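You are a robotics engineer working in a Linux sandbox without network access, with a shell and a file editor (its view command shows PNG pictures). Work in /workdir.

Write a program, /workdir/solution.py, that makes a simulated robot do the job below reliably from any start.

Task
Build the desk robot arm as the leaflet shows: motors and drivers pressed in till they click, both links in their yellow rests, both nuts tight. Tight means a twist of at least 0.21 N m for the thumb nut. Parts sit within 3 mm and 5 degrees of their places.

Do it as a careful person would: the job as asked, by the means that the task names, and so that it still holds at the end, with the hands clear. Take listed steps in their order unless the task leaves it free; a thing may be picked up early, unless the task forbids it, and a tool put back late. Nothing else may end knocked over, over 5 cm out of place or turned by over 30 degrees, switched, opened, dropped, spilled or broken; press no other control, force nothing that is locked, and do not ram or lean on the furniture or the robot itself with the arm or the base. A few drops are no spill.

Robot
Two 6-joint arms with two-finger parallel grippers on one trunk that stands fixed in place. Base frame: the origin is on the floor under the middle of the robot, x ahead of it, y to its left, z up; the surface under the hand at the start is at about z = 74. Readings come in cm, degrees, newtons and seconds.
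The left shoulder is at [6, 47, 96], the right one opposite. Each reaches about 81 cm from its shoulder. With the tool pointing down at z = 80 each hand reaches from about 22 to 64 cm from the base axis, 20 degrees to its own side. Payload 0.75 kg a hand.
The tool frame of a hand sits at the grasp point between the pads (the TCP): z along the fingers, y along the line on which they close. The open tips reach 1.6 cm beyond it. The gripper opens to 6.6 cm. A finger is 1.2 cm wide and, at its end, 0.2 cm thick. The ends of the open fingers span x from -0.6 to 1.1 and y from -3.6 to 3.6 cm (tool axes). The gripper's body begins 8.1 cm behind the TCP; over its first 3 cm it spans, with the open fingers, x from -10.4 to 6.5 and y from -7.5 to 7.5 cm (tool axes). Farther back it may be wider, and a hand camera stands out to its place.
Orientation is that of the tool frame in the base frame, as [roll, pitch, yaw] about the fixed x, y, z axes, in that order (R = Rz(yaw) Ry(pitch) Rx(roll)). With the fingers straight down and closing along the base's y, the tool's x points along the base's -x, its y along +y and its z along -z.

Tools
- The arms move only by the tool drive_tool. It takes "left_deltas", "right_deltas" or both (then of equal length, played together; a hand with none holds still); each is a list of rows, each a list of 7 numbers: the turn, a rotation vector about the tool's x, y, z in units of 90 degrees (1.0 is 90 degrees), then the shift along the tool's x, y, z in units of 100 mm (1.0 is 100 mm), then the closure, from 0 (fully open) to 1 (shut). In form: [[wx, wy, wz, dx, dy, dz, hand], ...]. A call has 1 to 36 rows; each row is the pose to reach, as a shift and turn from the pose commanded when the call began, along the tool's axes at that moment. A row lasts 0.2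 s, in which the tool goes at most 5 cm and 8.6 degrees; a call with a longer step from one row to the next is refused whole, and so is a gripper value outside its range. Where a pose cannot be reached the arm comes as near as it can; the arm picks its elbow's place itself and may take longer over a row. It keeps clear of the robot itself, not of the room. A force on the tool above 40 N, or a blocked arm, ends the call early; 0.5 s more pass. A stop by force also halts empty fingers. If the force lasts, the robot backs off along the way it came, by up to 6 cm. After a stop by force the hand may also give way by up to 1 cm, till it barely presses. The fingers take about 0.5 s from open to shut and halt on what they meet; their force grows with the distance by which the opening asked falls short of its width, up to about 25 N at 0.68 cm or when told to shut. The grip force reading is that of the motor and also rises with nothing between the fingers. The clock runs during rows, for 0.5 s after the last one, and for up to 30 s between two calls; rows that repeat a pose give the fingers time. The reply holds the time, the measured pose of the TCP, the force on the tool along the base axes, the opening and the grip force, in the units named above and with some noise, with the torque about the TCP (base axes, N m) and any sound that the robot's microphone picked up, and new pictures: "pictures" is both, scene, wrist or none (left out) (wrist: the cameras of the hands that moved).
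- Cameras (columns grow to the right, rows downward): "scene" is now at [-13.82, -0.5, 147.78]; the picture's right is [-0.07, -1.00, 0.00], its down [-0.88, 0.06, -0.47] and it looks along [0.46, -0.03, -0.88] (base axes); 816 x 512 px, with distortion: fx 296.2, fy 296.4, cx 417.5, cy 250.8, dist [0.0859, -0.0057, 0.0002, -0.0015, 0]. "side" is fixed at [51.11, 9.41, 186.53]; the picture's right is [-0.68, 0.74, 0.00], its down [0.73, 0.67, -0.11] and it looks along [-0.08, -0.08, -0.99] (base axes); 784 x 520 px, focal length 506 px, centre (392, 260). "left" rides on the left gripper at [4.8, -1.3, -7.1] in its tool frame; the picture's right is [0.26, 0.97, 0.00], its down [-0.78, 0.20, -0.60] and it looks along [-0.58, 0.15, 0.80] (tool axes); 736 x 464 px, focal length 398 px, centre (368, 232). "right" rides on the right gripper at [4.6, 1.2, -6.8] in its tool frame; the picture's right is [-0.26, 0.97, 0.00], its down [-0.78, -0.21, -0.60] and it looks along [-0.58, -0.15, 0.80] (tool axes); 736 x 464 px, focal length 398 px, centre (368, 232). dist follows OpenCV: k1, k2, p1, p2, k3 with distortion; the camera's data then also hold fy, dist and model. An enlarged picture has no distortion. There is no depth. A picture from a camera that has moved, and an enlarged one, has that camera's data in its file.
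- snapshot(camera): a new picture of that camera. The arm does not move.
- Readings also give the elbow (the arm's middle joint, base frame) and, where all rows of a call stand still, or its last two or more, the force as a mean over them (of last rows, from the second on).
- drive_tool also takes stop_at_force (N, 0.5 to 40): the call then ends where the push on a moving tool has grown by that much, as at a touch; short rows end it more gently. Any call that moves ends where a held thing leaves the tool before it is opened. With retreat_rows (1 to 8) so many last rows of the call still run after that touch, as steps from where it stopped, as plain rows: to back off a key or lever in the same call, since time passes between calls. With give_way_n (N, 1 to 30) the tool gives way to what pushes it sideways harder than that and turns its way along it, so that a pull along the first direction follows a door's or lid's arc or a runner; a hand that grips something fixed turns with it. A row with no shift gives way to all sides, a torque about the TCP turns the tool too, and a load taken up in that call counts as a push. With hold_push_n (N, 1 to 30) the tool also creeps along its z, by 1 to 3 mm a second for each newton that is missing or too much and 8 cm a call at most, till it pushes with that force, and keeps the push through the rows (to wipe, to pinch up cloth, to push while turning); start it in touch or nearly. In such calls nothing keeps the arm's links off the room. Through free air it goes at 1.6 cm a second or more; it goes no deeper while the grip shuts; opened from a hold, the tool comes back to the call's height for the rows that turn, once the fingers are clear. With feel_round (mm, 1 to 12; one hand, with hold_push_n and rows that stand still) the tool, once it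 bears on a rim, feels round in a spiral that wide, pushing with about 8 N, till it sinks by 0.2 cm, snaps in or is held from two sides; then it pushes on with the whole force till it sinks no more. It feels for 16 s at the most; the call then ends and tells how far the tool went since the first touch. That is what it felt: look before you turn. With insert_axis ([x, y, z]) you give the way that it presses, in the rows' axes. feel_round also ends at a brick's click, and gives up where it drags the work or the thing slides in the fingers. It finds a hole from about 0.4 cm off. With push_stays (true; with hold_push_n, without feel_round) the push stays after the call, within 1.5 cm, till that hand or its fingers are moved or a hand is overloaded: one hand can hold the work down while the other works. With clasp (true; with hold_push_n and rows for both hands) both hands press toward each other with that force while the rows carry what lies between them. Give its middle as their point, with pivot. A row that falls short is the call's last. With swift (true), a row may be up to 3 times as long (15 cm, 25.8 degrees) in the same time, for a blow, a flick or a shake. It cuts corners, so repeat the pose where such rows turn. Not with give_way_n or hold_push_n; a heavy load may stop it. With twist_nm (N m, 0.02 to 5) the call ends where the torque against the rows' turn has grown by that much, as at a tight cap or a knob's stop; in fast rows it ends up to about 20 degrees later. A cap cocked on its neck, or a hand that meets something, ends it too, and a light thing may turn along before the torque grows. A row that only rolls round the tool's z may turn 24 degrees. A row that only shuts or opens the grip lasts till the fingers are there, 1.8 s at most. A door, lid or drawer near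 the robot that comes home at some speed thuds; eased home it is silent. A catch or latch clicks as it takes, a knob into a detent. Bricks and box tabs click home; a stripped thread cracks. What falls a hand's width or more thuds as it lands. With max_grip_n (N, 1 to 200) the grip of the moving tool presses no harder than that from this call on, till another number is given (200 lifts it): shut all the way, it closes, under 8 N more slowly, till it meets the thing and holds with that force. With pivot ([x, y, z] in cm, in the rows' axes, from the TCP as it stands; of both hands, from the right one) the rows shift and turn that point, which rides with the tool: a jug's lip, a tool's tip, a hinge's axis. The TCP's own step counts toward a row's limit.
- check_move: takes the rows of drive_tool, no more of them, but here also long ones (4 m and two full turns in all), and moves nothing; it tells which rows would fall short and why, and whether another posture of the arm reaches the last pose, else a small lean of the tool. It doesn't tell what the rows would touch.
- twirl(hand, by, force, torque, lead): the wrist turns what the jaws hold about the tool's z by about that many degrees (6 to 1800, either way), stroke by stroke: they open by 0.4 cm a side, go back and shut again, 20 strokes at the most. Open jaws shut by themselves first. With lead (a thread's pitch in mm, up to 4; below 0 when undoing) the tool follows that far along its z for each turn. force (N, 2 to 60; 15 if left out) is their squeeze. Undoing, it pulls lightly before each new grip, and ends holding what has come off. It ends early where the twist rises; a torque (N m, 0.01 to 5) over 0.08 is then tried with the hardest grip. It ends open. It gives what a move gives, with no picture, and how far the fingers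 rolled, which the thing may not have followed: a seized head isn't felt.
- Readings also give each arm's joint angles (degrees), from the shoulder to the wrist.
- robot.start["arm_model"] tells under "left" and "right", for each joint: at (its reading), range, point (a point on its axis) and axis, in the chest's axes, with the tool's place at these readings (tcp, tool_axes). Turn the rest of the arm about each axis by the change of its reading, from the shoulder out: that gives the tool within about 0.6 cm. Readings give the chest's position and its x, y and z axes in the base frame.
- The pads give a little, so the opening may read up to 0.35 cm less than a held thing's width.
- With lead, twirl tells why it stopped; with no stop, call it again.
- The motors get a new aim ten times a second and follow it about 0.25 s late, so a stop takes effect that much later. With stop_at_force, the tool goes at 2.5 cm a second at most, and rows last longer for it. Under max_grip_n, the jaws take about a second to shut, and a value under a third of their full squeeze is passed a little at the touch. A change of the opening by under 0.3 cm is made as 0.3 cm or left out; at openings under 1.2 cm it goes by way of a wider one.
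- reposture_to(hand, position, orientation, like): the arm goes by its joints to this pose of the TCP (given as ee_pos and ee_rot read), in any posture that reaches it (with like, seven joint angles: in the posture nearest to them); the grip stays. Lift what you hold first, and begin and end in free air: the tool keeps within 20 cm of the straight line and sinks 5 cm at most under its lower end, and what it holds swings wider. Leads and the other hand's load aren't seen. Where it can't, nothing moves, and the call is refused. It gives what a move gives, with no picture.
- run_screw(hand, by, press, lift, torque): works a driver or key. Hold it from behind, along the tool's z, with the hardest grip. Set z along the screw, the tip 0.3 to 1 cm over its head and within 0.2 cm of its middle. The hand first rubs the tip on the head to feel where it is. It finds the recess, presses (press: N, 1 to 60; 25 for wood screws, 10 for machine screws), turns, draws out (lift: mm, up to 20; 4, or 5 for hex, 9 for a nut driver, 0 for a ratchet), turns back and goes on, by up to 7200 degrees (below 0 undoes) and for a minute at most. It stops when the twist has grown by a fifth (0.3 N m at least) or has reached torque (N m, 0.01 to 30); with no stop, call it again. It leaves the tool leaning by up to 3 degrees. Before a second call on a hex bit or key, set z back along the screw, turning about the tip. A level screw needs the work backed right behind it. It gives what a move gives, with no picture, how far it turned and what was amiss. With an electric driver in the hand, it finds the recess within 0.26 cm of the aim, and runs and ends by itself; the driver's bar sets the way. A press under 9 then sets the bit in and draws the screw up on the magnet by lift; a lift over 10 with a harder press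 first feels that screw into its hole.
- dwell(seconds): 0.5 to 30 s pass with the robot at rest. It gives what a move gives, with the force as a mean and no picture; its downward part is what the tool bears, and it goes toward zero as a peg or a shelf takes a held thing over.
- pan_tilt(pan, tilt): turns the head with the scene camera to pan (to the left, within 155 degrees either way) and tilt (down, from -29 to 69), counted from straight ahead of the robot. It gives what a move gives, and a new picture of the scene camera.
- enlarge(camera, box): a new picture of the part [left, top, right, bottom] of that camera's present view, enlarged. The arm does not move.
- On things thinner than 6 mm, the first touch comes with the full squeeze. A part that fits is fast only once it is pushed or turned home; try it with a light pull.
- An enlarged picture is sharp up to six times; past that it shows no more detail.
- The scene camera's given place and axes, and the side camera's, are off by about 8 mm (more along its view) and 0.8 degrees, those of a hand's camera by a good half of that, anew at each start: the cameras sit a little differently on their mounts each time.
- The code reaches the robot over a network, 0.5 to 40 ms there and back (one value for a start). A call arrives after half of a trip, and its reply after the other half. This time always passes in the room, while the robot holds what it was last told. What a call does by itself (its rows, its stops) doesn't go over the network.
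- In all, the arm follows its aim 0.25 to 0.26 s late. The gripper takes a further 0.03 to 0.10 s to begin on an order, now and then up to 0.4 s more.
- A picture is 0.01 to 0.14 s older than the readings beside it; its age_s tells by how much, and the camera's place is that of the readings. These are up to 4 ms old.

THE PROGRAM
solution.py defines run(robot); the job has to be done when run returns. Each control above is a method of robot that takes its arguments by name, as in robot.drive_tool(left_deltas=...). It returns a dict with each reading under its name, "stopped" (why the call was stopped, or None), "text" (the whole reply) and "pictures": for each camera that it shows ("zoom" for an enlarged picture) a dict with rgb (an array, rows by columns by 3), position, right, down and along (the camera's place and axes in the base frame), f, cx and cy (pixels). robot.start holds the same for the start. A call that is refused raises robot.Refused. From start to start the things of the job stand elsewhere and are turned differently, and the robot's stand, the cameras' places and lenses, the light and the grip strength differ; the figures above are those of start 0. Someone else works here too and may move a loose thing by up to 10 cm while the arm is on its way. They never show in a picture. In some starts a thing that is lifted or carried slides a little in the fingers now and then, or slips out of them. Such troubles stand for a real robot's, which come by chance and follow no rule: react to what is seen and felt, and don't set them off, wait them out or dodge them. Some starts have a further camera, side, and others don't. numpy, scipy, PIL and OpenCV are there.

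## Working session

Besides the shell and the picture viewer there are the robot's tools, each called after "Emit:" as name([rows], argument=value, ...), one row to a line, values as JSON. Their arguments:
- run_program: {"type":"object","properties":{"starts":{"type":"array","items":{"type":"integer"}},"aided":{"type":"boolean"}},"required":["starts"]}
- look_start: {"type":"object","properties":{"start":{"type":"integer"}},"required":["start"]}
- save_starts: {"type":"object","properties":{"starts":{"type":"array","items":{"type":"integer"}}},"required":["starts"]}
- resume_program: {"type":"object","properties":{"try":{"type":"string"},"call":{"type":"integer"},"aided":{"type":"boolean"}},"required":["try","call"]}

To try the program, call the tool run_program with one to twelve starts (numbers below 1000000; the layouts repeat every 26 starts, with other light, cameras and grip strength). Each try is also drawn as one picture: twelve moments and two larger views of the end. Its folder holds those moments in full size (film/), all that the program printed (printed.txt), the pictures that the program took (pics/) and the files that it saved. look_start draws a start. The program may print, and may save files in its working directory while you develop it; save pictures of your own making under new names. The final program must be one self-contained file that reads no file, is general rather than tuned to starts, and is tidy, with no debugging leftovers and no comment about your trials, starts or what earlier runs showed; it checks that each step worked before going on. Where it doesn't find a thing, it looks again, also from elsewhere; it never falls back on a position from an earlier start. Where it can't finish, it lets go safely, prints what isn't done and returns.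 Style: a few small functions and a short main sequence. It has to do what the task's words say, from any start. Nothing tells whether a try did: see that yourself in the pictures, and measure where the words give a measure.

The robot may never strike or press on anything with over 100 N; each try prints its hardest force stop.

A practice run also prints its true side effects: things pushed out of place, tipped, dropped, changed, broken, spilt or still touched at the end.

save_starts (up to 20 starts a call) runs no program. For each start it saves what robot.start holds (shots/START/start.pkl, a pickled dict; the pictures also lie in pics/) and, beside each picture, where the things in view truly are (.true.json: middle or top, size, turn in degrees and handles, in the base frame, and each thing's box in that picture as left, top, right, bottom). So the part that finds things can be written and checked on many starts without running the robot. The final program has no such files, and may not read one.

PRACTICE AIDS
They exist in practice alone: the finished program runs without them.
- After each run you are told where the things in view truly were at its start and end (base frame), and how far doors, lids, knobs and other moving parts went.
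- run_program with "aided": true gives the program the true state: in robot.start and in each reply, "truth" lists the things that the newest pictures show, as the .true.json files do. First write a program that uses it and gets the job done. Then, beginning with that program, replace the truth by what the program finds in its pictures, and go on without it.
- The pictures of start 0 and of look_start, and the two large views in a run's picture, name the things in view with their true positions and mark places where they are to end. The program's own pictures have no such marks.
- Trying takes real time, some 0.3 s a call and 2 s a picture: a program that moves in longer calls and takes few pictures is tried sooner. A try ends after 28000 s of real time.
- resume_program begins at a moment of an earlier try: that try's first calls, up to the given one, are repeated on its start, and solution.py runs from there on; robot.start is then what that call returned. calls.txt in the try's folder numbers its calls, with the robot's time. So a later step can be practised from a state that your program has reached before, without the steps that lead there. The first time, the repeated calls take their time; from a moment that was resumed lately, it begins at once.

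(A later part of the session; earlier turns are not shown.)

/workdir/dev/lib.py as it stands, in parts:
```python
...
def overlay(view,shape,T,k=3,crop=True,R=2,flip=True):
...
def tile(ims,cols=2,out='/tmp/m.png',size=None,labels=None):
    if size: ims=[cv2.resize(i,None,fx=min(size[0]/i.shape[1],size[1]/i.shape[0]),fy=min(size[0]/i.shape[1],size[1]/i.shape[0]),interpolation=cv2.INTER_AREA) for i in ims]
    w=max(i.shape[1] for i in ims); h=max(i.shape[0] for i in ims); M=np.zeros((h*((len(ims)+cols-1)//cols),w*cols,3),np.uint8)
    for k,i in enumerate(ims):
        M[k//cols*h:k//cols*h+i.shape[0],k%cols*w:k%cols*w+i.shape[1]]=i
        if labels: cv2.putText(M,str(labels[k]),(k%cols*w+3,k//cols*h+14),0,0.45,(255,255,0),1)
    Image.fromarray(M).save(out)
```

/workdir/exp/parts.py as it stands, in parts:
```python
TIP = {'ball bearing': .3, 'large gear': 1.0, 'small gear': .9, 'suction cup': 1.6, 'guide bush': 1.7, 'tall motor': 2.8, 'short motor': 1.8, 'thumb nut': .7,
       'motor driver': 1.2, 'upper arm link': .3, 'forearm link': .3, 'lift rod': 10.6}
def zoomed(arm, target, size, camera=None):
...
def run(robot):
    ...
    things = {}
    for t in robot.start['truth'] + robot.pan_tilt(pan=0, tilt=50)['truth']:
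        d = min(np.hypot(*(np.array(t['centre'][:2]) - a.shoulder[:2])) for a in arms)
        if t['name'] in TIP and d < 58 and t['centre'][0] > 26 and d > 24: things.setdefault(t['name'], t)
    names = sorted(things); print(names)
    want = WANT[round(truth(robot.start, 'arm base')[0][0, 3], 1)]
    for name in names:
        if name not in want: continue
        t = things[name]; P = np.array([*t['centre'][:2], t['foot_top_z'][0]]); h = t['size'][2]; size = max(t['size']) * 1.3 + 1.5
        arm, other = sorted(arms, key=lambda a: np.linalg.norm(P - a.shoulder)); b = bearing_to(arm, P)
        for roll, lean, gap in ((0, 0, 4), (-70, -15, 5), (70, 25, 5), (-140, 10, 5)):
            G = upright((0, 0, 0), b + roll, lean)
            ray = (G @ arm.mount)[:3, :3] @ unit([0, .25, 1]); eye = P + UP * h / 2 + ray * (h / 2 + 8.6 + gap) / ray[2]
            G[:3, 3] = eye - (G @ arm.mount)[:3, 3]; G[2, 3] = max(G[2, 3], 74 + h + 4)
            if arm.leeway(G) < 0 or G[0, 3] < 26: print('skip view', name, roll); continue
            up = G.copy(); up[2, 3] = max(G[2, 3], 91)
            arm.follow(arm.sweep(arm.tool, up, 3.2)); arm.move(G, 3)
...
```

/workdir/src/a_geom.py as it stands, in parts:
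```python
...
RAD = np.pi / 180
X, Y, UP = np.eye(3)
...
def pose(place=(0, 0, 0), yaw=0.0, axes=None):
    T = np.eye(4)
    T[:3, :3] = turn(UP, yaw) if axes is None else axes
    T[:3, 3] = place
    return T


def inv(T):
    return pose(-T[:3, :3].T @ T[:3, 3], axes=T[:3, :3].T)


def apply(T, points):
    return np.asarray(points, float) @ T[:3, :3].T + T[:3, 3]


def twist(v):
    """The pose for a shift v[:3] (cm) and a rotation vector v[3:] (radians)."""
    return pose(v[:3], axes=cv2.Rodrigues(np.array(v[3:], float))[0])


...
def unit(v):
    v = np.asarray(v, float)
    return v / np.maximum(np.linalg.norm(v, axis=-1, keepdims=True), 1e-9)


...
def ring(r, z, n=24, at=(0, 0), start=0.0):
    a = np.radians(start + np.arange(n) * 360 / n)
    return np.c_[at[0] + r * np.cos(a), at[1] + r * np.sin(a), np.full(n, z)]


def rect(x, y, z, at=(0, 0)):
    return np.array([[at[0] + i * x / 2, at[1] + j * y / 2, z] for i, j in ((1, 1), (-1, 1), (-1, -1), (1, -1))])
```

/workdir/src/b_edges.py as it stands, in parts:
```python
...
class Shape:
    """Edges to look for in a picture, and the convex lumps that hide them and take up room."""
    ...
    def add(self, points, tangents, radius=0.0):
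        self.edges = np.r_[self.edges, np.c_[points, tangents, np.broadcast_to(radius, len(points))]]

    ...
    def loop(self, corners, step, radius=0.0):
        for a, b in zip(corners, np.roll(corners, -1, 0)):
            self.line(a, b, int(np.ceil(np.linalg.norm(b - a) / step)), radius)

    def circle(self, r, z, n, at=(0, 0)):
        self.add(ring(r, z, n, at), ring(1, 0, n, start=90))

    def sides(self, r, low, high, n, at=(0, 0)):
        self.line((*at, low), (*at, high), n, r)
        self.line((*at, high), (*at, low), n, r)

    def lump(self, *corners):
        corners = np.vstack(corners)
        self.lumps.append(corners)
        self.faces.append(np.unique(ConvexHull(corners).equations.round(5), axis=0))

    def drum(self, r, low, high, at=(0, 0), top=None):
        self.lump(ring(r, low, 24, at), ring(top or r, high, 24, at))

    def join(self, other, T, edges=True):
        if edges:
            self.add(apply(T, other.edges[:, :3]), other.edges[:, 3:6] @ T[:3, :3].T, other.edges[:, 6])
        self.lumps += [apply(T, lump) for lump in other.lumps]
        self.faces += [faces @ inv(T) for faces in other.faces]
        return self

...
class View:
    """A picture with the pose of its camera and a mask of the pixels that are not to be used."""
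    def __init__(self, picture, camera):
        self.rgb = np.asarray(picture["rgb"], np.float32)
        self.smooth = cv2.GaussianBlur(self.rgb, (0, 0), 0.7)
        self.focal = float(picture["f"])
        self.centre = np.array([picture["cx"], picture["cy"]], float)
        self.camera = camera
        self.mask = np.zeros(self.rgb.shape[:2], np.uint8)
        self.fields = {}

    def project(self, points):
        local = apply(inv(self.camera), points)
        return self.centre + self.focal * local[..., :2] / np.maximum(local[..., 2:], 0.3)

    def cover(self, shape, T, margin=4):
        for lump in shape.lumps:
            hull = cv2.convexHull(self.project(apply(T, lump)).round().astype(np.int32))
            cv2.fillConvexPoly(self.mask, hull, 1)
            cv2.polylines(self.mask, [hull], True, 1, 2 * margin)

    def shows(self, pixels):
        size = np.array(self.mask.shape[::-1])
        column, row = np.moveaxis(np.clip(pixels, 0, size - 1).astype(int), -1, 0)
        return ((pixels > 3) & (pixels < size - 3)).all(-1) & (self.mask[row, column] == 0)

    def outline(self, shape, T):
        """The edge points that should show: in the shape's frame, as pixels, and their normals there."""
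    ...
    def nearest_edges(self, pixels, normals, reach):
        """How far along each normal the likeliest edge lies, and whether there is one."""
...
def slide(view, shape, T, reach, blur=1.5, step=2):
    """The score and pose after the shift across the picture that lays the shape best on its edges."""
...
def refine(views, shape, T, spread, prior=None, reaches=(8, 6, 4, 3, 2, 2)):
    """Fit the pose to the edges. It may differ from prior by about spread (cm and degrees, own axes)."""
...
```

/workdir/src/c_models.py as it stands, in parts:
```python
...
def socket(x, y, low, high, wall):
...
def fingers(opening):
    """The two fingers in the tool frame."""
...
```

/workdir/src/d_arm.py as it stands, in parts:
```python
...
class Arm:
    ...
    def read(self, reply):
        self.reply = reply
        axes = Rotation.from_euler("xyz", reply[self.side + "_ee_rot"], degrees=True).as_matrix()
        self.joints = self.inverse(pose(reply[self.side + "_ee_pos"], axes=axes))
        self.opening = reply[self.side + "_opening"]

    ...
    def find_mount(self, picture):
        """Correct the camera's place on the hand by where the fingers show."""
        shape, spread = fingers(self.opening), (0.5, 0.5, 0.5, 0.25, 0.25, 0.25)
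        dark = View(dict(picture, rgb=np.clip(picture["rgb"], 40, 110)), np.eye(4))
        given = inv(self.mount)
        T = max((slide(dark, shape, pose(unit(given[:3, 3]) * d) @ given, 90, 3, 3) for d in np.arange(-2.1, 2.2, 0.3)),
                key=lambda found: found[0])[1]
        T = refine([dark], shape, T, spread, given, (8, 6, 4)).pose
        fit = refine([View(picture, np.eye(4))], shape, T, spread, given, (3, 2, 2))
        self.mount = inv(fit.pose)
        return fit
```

View /tmp/m.png

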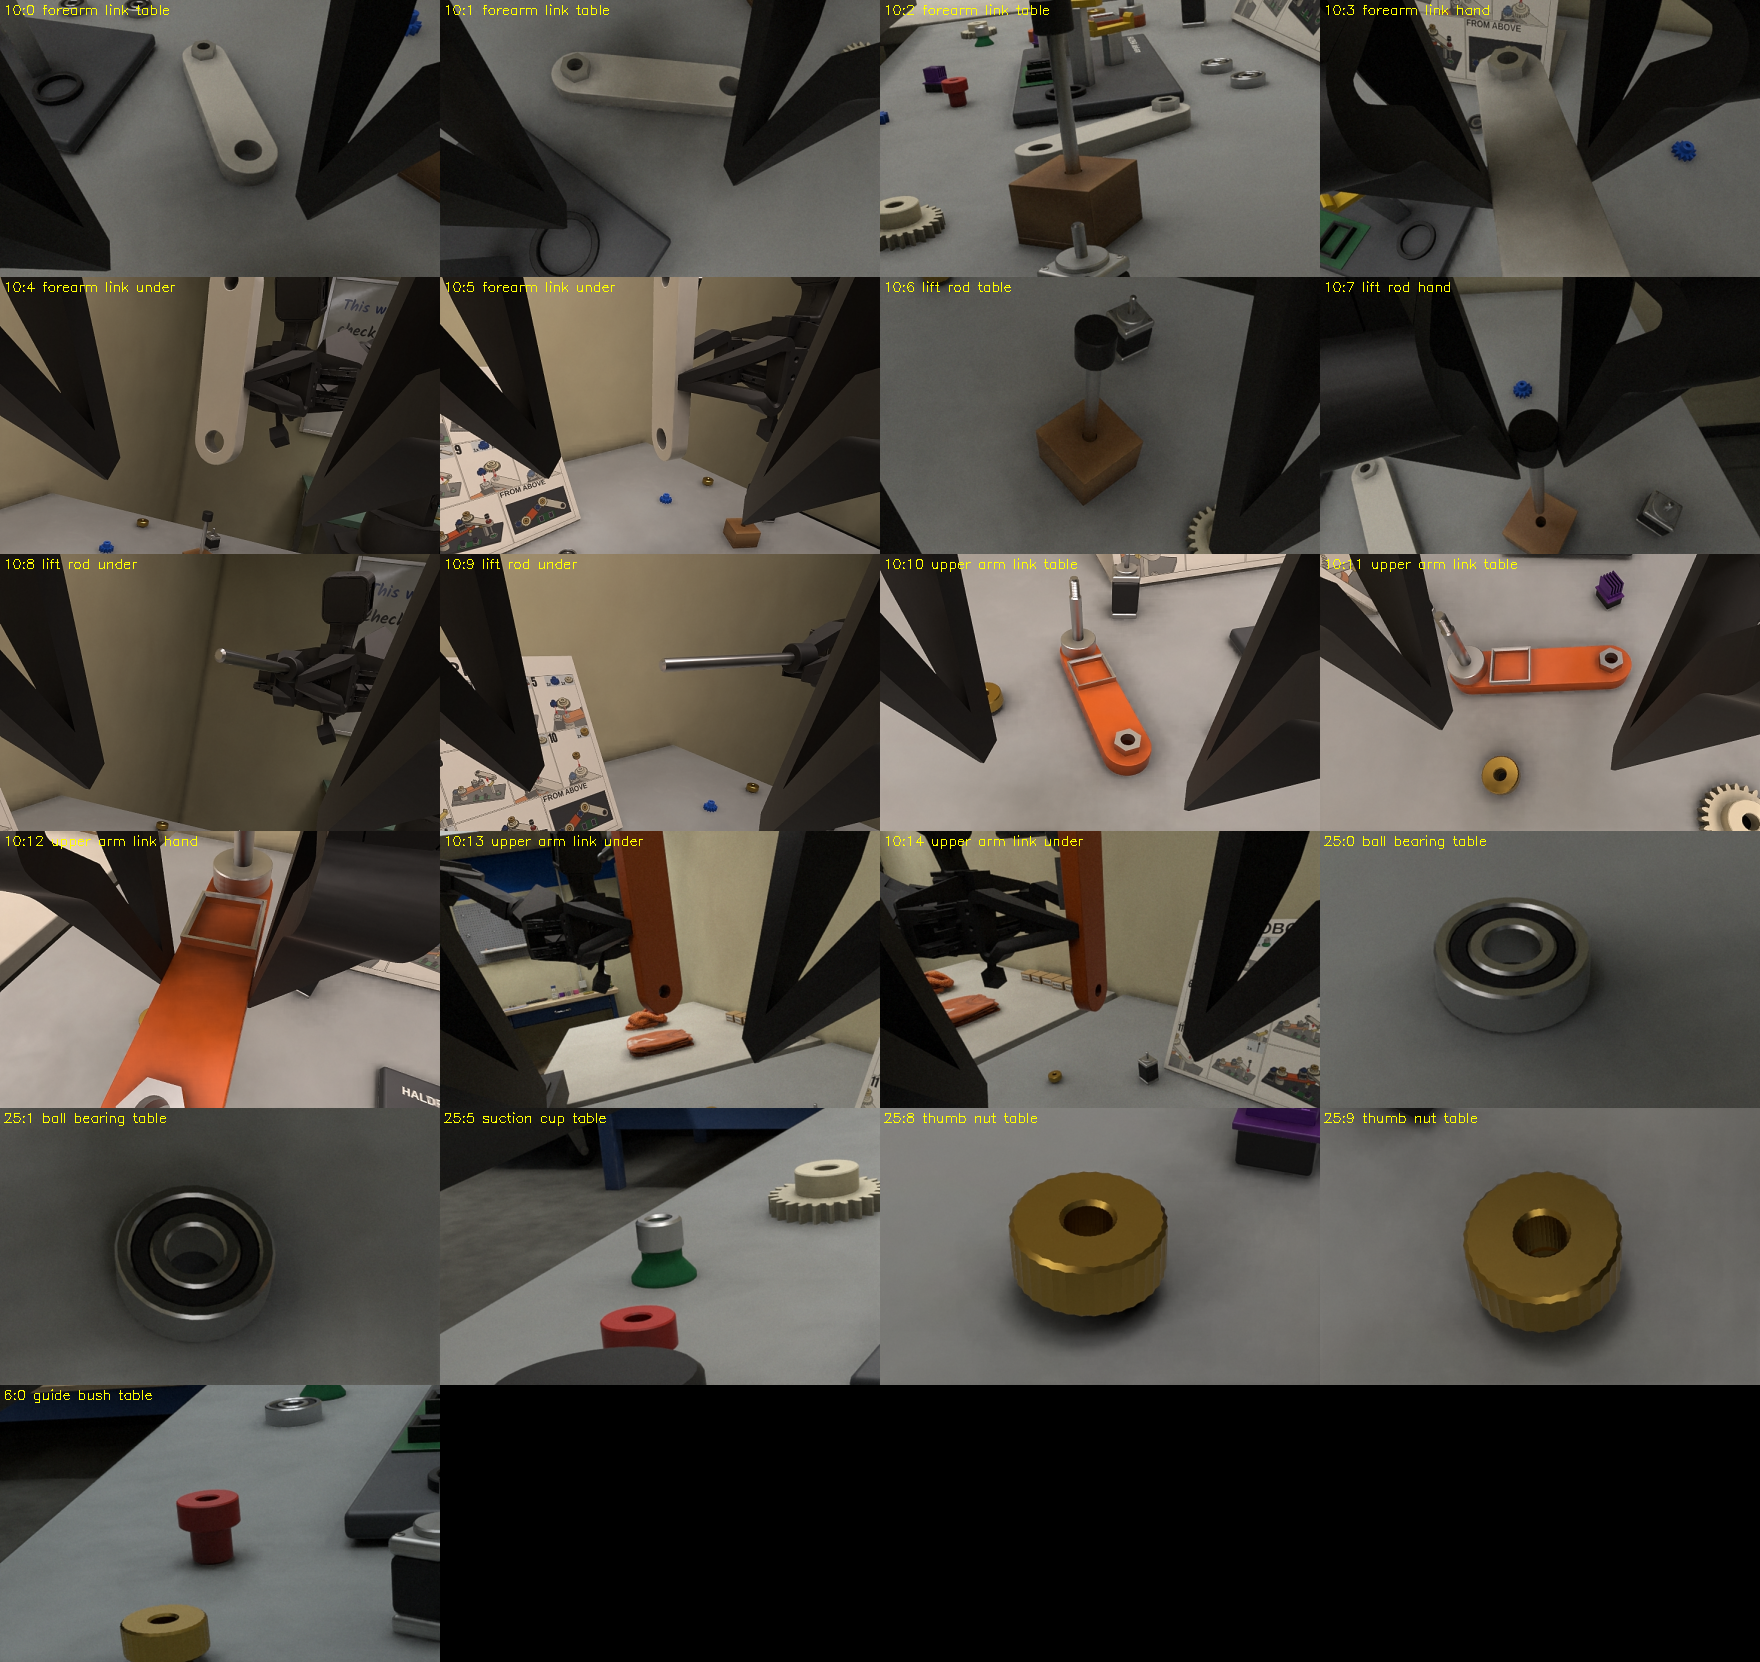

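```bash
cd /workdir; python3 - <<'E'
s=open('src/b_edges.py').read()
s=s.replace('''        self.rgb = np.asarray(picture["rgb"], np.float32)
''','''        self.rgb = np.asarray(picture["rgb"], np.float32)
        self.rgb = self.rgb * np.float32(140 / max(np.percentile(self.rgb[::4, ::4], 75), 20))
''')
open('src/b_edges.py','w').write(s)
s=open('src/d_arm.py').read()
s=s.replace('''        dark = View(dict(picture, rgb=np.clip(picture["rgb"], 40, 110)), np.eye(4))
''','''        dark = View(picture, np.eye(4))
        dark.rgb, dark.smooth = np.clip(dark.rgb, 40, 110), np.clip(dark.smooth, 40, 110)
''')
open('src/d_arm.py','w').write(s)
E
cat > dev/parts_src.txt <<'E'
def turned(circles, drums):
    """A round part from its rims (radius, height) and its drums (radius, from, to, and radius at the top)."""
    shape = Shape()
    for r, z in circles:
        shape.circle(r, z, int(14 + 16 * r))
    for r, low, high, *top in drums:
        shape.drum(r, low, high, (0, 0), *top)
        if not top:
            shape.sides(r, low, high, int(2 + 3 * (high - low)))
    return shape


def gear(teeth, root, tip, widths, face, hub, top, bore):
    shape = turned([(hub - 0.05, top), (bore, top), (hub, face)], [(hub, face, top)])
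    shape.drum(tip, 0, face)
    for k in range(teeth):
        for side in (-1, 1):
            flank = apply(pose(yaw=k * 360 / teeth), np.c_[np.linspace(root, tip, 3), side * np.array(widths), [face] * 3])
            shape.line(flank[0], flank[1], 1)
            shape.line(flank[1], flank[2], 1)
    return shape


def motor(top):
    shape = turned([(~1.08, top + ~boss:0.2), (~0.16, top + 1.7)], [(~0.25, top + 0.3, top + 1.6)])
    shape.drum(1.05, top, top + ~boss)
    shape.lump(rect(2.72, 2.72, 0.05), rect(2.72, 2.72, top - 0.05))
    for side, z in ((~a:2.72, top - ~0.04), (~b:2.72, top - ~0.5), (~c:2.72, ~0.5), (~d:2.72, ~0.05)):
        shape.loop(rect(side, side, z), 0.4)
    for x, y, _ in rect(~e:2.4, ~e, 0):
        shape.sides(~0.2, 0.7, top - 0.7, 5, (x, y))
    return shape


def driver():
    shape, plug, board = Shape(), (~1.5, ~2.1), (~1.8, ~2.4)
    shape.loop(rect(*plug, ~0.03), 0.3)
    shape.lump(rect(*plug, 0.03), rect(*plug, 0.9))
    shape.loop(rect(*board, ~lo:0.9), 0.3)
    shape.loop(rect(*board, ~hi:1.02), 0.3)
    shape.lump(rect(*board, ~lo), rect(*board, ~hi))
    fins = rect(~fx:1.3, ~fy:1.8, ~ft:2.4)
    shape.loop(fins, 0.25)
    shape.lump(fins, rect(~fx, ~fy, ~hi))
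    for corner in fins:
        shape.line(corner, corner - 1.1 * UP, 4)
    for corner in rect(*plug, 0.1):
        shape.line(corner, corner + 0.7 * UP, 2)
    return shape


def link(length):
    """A link with its hexagon at the origin and its other end on the x axis."""
    shape, arc = Shape(), ring(1, 0, 28, start=90)[:15]
    for r, z in ((~r1:1.78, ~th:1.38), (~r0:1.8, ~0.02)):
        for side, x in ((1, 0), (-1, length)):
            shape.add(side * r * arc + (x, 0, z), np.cross(UP, arc))
            shape.line((0, side * r, z), (length, side * r, z), 26)
    shape.lump(*(side * 1.78 * arc + (x, 0, z) for side, x in ((1, 0), (-1, length)) for z in (0, ~th)))
    hexagon = ring(~hr:1.1, ~hz:2.1, 6, start=~ha:0.0 * 30)
    foot = ring(~hr, ~th, 6, start=~ha * 30)
    shape.loop(hexagon, 0.3)
    shape.loop(foot, 0.4)
    shape.lump(hexagon, foot)
    shape.circle(~0.55, ~hz, 18)
    return shape


def upper_link():
    post = turned([(~1.47, ~pz:2.9), (~pr:1.5, 1.4), (0.3, 8.0)], [(~pr, 1.4, ~pz), (0.49, ~pz, ~6.7), (0.39, 6.8, 7.9)])
    shape = link(12.0).join(post, pose((~12.0, 0, 0)))
    shape.loop(rect(~si:2.96, ~si, ~1.65, (~sx:8.4, 0)), 0.4)
    return shape.join(socket(~so:3.5, ~so, 1.4, ~1.9, 0.27), pose((~sx, 0, 0)))


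def forearm():
    shape = link(11.0)
    shape.circle(~0.85, 1.4, 26, (~11.0, 0))
    return shape


def block():
    shape = Shape()
    shape.loop(rect(~w:4.4, ~w, ~h:3.0), 0.5)
    shape.loop(rect(~w, ~w, 0), 0.5)
    shape.lump(rect(~w, ~w, 0), rect(~w, ~w, ~h))
    for corner in rect(~w, ~w, 0):
        shape.line(corner, corner + ~h * UP, 5)
    return shape


MODELS = {
    "ball bearing": lambda: turned([(~1.22, 0.9), (~0.76, 0.9), (~0.54, ~0.86), (~r:1.5, ~0.83), (~r, ~0.05)], [(~r, 0.05, 0.88)]),
    "large gear": lambda: gear(24, 2.15, 2.6, (~0.19, ~0.16, ~0.06), ~0.8, ~1.4, 1.8, ~0.57),
    "small gear": lambda: gear(12, 0.95, 1.4, (~0.17, ~0.16, ~0.06), ~0.8, ~0.7, 1.7, ~0.3),
    "suction cup": lambda: turned([(~1.3, ~0.03), (~c:0.9, ~cz:1.4), (~0.88, ~2.38), (~0.6, 2.4)], [(1.28, 0, 0.85, 0.7), (~c, ~cz, 2.38)]),
    "guide bush": lambda: turned([(~0.78, ~0.03), (~f:1.2, ~fz:1.4), (~1.17, 2.38), (~0.46, 2.4)], [(~0.8, 0, ~fz), (~f, ~fz, 2.38)]),
    "thumb nut": lambda: turned([(~r:1.38, ~lo:0.55), (~1.3, 1.6), (~0.52, 1.6)], [(0.8, 0, 0.5, 0.8), (~r, ~lo, 1.55)]),
    "lift rod": lambda: turned([(~k:1.0, ~kz:9.8), (~0.97, ~11.6)], [(~0.4, 0.1, ~kz), (~k, ~kz, 11.55)]),
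    "motor driver": lambda: driver(),
    "short motor": lambda: motor(3.2),
    "tall motor": lambda: motor(4.6),
    "upper arm link": lambda: upper_link(),
    "forearm link": lambda: forearm(),
    "block": lambda: block(),
}
E
cat > dev/fitparts.py <<'E'
exec(open('/workdir/dev/lib.py').read())
import re
SRC=open('/workdir/dev/parts_src.txt').read()
vals=[]; out=[]; names={}; where=[]
for line in SRC.split('\n'):
    if line.startswith('def ') or 'lambda' in line: names={}; cur=line.strip()[:22]
    def sub(m):
        n,v=m.group(1),m.group(2)
        if v is None: return f'PV[{names[n]}]'
        vals.append(float(v)); where.append(cur+':'+str(n or ''))
        if n: names[n]=len(vals)-1
        return f'PV[{len(vals)-1}]'
    out.append(re.sub(r'~([a-z][a-z0-9]*)?:?(\d+\.\d+)?',sub,line))
CODE='\n'.join(out); PV=np.array(vals); P0=PV.copy(); exec(CODE)
def views_of(name):
    V=[]
    for f in sorted(glob.glob('/workdir/runs/016_start*/log.pkl')+glob.glob('/workdir/runs/015_start*/log.pkl')):
        L=pickle.load(open(f,'rb')); gone=any(l['kind']=='hand' and l['name']==name and l['opening']<.5 for l in L)
        for i,l in enumerate(L):
            if l['name']!=(name if name!='block' else 'lift rod') or l['kind']=='under' or ('015' in f and l['kind']=='table'): continue
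            if l['kind']=='hand' and (gone or name=='block'): continue
            t=l['truth']; T=pose((*t['centre'][:2],t['foot_top_z'][0] if name!='block' else 74),t['yaw'] or 0)
            if 'link' in name: T=T@pose((-6 if 'upper' in name else -5.5,0,0))
            if l['kind']=='hand': T=l['tool']@inv(l['at'])@T
            v=View(l['zoom'],l['zcamera']); v.cover(fingers(l['opening']),l['tool'],8); V.append([v,T,f"{f.split('/')[3][9:]}:{i}"])
    if name in('guide bush','suction cup','lift rod','block','tall motor','short motor','forearm link','upper arm link'):
      for f in sorted(glob.glob('/workdir/runs/016_start*/log.pkl')):
        L=pickle.load(open(f,'rb')); st=pickle.load(open(f"/workdir/shots/{f.split('/')[3][9:]}/start.pkl",'rb'))
        th=json.load(open(f"/workdir/shots/{f.split('/')[3][9:]}/pics/000_side.true.json"))['things']
        for t in th:
            if t['name']!=(name if name!='block' else 'lift rod'): continue
            for i,l in enumerate(L):
                if l['kind']!='table' or l['name']==name or (name=='guide bush' and 'start6' in f and i>0): continue
                T=pose((*t['centre'][:2],t['foot_top_z'][0] if name!='block' else 74),t['yaw'] or 0)
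                if 'link' in name: T=T@pose((-6 if 'upper' in name else -5.5,0,0))
                v=View(l,l['camera']); v.cover(fingers(l['opening']),l['tool'],4); sh=MODELS[name]()
                C=np.vstack(sh.lumps)
                if v.shows(v.project(apply(T,C))).mean()>.9 and np.linalg.norm(T[:3,3]-v.camera[:3,3])<27: V.append([v,T,f"{f.split('/')[3][9:]}:{i}w"])
    return V
def pix(v,sh,T):
    eye=apply(inv(T),v.camera[:3,3]); p,t,r=np.split(sh.edges,[3,6],1); s=np.cross(np.cross(t,p-eye),t); sn=np.clip(r/np.linalg.norm(s,axis=1,keepdims=True),-1,1)
    p=p+r*(np.sqrt(1-sn**2)*np.cross(unit(s),t)-sn*unit(s)); return p,v.project(apply(T,p))
def fitpart(name,ims,labs):
    sh=MODELS[name](); V=views_of(name); SP=(1,1,.1,.7,.7,15)
    for w in V:
        v,T,_=w; k=v.focal/np.linalg.norm(T[:3,3]-v.camera[:3,3])/40; w.append(max(k,.6)); best=None
        for yaw in({'large gear':(-5,0,5),'small gear':(-10,0,10),'block':range(0,90,10)}.get(name,(0,))):
            for flip in((0,1) if 'link' in name else(0,)):
                T0=T@pose(((12 if 'upper' in name else 11)*flip,0,0),yaw+180*flip); sc,T1=slide(v,sh,T0,int(22*w[3]),1.5*w[3],2)
                f=refine([v],sh,T1,SP,T0,tuple(int(r*w[3]+1) for r in(8,6,4,3,2)))
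                if best is None or sc>best[0]: best=(sc,f.pose,T0)
        w[1]=best[1]; w.append(best[2])
    for R in(5,4,4,3,3,2,2,2):
        sh=MODELS[name](); D=[]
        for i in range(len(PV)):
            PV[i]+=1e-4; s2=MODELS[name]() if R==5 or i in free else sh; PV[i]-=1e-4
            if s2.edges.shape==sh.edges.shape and abs(s2.edges-sh.edges).max()>1e-6: D.append((i,s2))
        free=[i for i,_ in D]; H=np.eye(len(free))*100; b=-(PV-P0)[free]*100; qs=[]
        for w in V:
            v,T,tag,k,T0=w; Rv=int(R*k+.8); f=refine([v],sh,T,SP,T0,(Rv,)); T=w[1]=f.pose
            p,uv,n=v.outline(sh,T)
            if len(p)<12: qs.append(0); continue
            off,ok=v.nearest_edges(uv,n,Rv); qs.append((ok&(abs(off)<max(1,k))).mean())
            pa,ua=pix(v,sh,T); idx=np.array([np.argmin(abs(pa-q).sum(1)) for q in p])
            K=np.stack([((pix(v,s2,T)[1]-ua)[idx]*n).sum(1)/1e-4 for _,s2 in D],1)
            Jp=np.stack([((v.project(apply(T@twist(e*1e-4),p))-uv)*n).sum(1)/1e-4 for e in np.eye(6)],1)
            W=ok/(1+(3*off/Rv)**2)**1.5/k**2*(qs[-1]>.3 or R>3); A=np.linalg.inv((Jp.T*W)@Jp+np.diag(1/(np.array(SP)*[1,1,1,RAD,RAD,RAD])**2)); B=(Jp.T*W)@K
            H+=(K.T*W)@K-B.T@A@B; b+=(K.T*W)@off-B.T@A@((Jp.T*W)@off)
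        PV[free]+=np.linalg.solve(H,b)
    print(name,' '.join(f"{where[i].split(':')[-1]}{P0[i]}>{PV[i]:.2f}" for i in free)); print('   ',[(w[2],round(float(q),2)) for w,q in zip(V,qs)])
    sh=MODELS[name]()
    for w in V[:int(os.environ.get('N',3))]: ims.append(overlay(w[0],sh,w[1],2,True,int(2*w[3]+.8))); labs.append(w[2])
ims=[];labs=[]
for name in MODELS:
    if len(sys.argv)<2 or any(a in name for a in sys.argv[1].split(',')): fitpart(name,ims,labs)
tile(ims,int(os.environ.get('C',6)),size=(int(os.environ.get('S',300)),)*2,labels=labs)
open('/tmp/fitted.txt','w').write(re.sub(r'PV\[(\d+)\]',lambda m:f'{PV[int(m.group(1))]:.2f}',CODE))
E
timeout 500 python3 dev/fitparts.py
```

```text
ball bearing 1.22>1.24 0.76>0.78 0.54>0.54 0.86>0.86 r1.5>1.48 0.83>0.84 0.05>0.06
    [('0:3', 0.9), ('25:0', 0.94), ('25:1', 0.92), ('25:2', 0.8)]
large gear 0.19>0.17 0.16>0.14 0.06>0.06 1.4>1.39 0.57>0.58
    [('6:4', 0.92), ('6:5', 0.95), ('6:6', 0.92)]
small gear 0.17>0.16 0.16>0.15 0.06>0.06 0.8>0.81 0.7>0.69 0.3>0.28
    [('6:9', 0.77), ('6:10', 0.86), ('6:11', 0.84)]
suction cup 1.3>1.29 0.03>0.03 c0.9>0.89 cz1.4>1.30 0.88>0.88 2.38>2.29 0.6>0.54
    [('10:13', 0.96), ('25:5', 0.91), ('25:6', 0.93), ('10:10w', 0.84), ('7:0w', 0.88), ('7:11w', 0.53)]
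guide bush 0.78>0.77 0.03>0.04 f1.2>1.18 fz1.4>1.43 1.17>1.14 0.46>0.47 0.8>0.79
    [('6:0', 0.93)]
thumb nut r1.38>1.41 1.3>1.32 0.52>0.51
    [('10:19', 0.89), ('25:8', 0.94), ('25:9', 0.93), ('25:10', 0.92), ('25:11', 0.89)]
lift rod k1.0>0.98 kz9.8>9.78 0.97>0.98 11.6>11.60 0.4>0.39
    [('10:6', 0.62), ('10:7', 0.91), ('25:5w', 0.65)]
motor driver 2.1>2.11 0.03>0.03 lo0.9>0.90 hi1.02>1.03 fx1.3>1.28 fy1.8>1.79 ft2.4>2.43
    [('10:3', 0.73), ('7:0', 0.87), ('7:1', 0.69), ('7:2', 0.82)]
short motor 1.08>1.11 boss0.2>0.23 0.16>0.17 0.25>0.25 a2.72>2.70 0.04>0.07 b2.72>2.78 0.5>0.51 c2.72>2.74 0.5>0.57 d2.72>2.80 0.05>0.10 e2.4>2.31 0.2>0.24
    [('7:5', 0.87), ('7:6', 0.85), ('7:7', 0.8), ('7:8', 0.83)]
tall motor 1.08>1.10 boss0.2>0.23 0.16>0.17 0.25>0.25 a2.72>2.69 0.04>0.05 b2.72>2.76 0.5>0.52 c2.72>2.70 0.5>0.52 d2.72>2.78 0.05>0.12 e2.4>2.33 0.2>0.21
    [('7:11', 0.71), ('7:12', 0.86), ('25:10w', 0.79), ('7:1w', 0.82)]
upper arm link r11.78>1.79 th1.38>1.32 r01.8>1.78 0.02>-0.02 hr1.1>1.13 hz2.1>2.07 ha0.0>-0.01 0.55>0.52 1.47>1.47 pz2.9>2.78 pr1.5>1.59 6.7>6.70 12.0>12.01 si2.96>2.99 1.65>1.66 sx8.4>8.36 so3.5>3.40 1.9>1.87
    [('10:25', 0.76), ('10:10', 0.84), ('10:11', 0.83), ('10:12', 0.77)]
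forearm link r11.78>1.79 th1.38>1.39 r01.8>1.76 0.02>0.02 hr1.1>1.13 hz2.1>2.13 ha0.0>0.02 0.55>0.51 0.85>0.84 11.0>11.01
    [('10:0', 0.9), ('10:1', 0.84), ('10:2', 0.84), ('10:3', 0.81)]
block w4.4>4.37 h3.0>3.07
    [('10:6', 0.42)]
```

View /tmp/m.png

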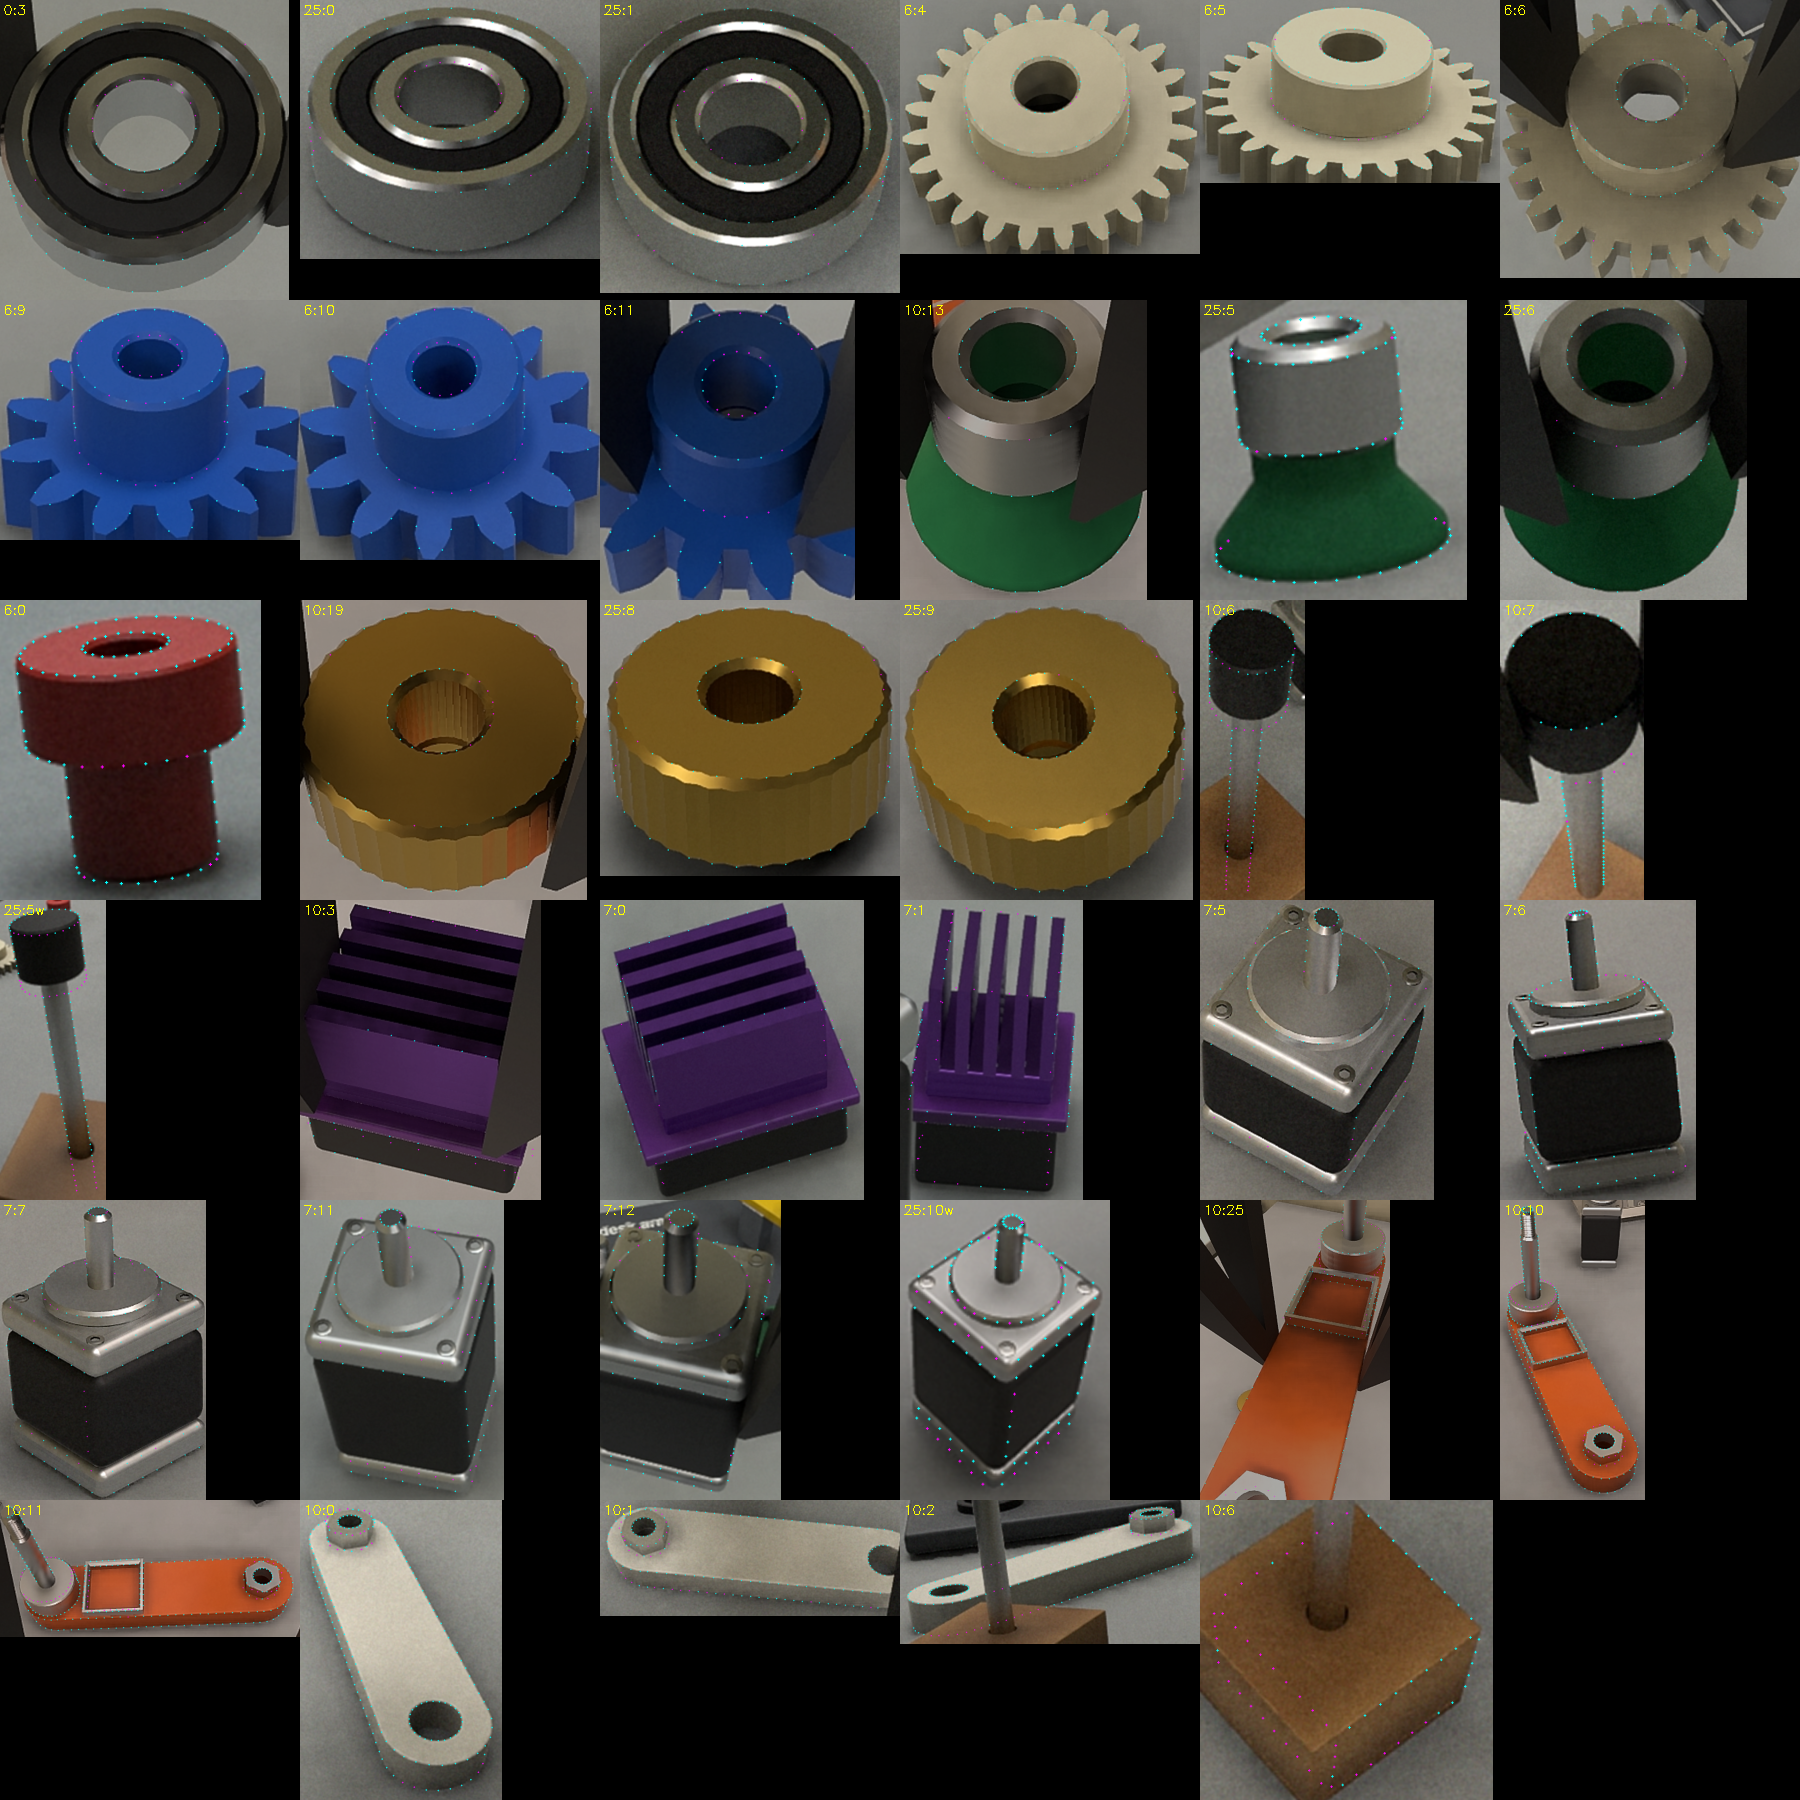

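```bash
cd /workdir; sed -i 's/~kz:9.8/~kz:10.1/; s/~w:4.4/~w:5.0/; s/(~1.5, ~2.1), (~1.8, ~2.4)/(~1.62, ~2.22), (~1.8, ~2.4)/; s/~lo:0.9), 0.3/~lo:0.96), 0.3/; s/~hi:1.02/~hi:1.12/; s/~ft:2.4/2.4/; s/rect(~fx:1.3, ~fy:1.8, 2.4)/rect(~fx:1.3, ~fy:1.8, 2.4)/; s/rect(\*plug, ~0.03)/rect(*plug, ~0.06)/' dev/parts_src.txt; N=4 C=4 S=400 timeout 500 python3 dev/fitparts.py rod,block,driver
```

```text
lift rod k1.0>0.98 kz10.1>10.11 0.97>0.98 11.6>11.59 0.4>0.40
    [('10:6', 0.77), ('10:7', 1.0), ('25:5w', 0.79)]
motor driver 1.62>1.62 2.22>2.16 0.06>0.04 lo0.96>0.94 hi1.12>1.06 fx1.3>1.29 fy1.8>1.81
    [('10:3', 0.76), ('7:0', 0.84), ('7:1', 0.72), ('7:2', 0.97)]
block h3.0>3.13
    [('10:6', 0.8)]
```

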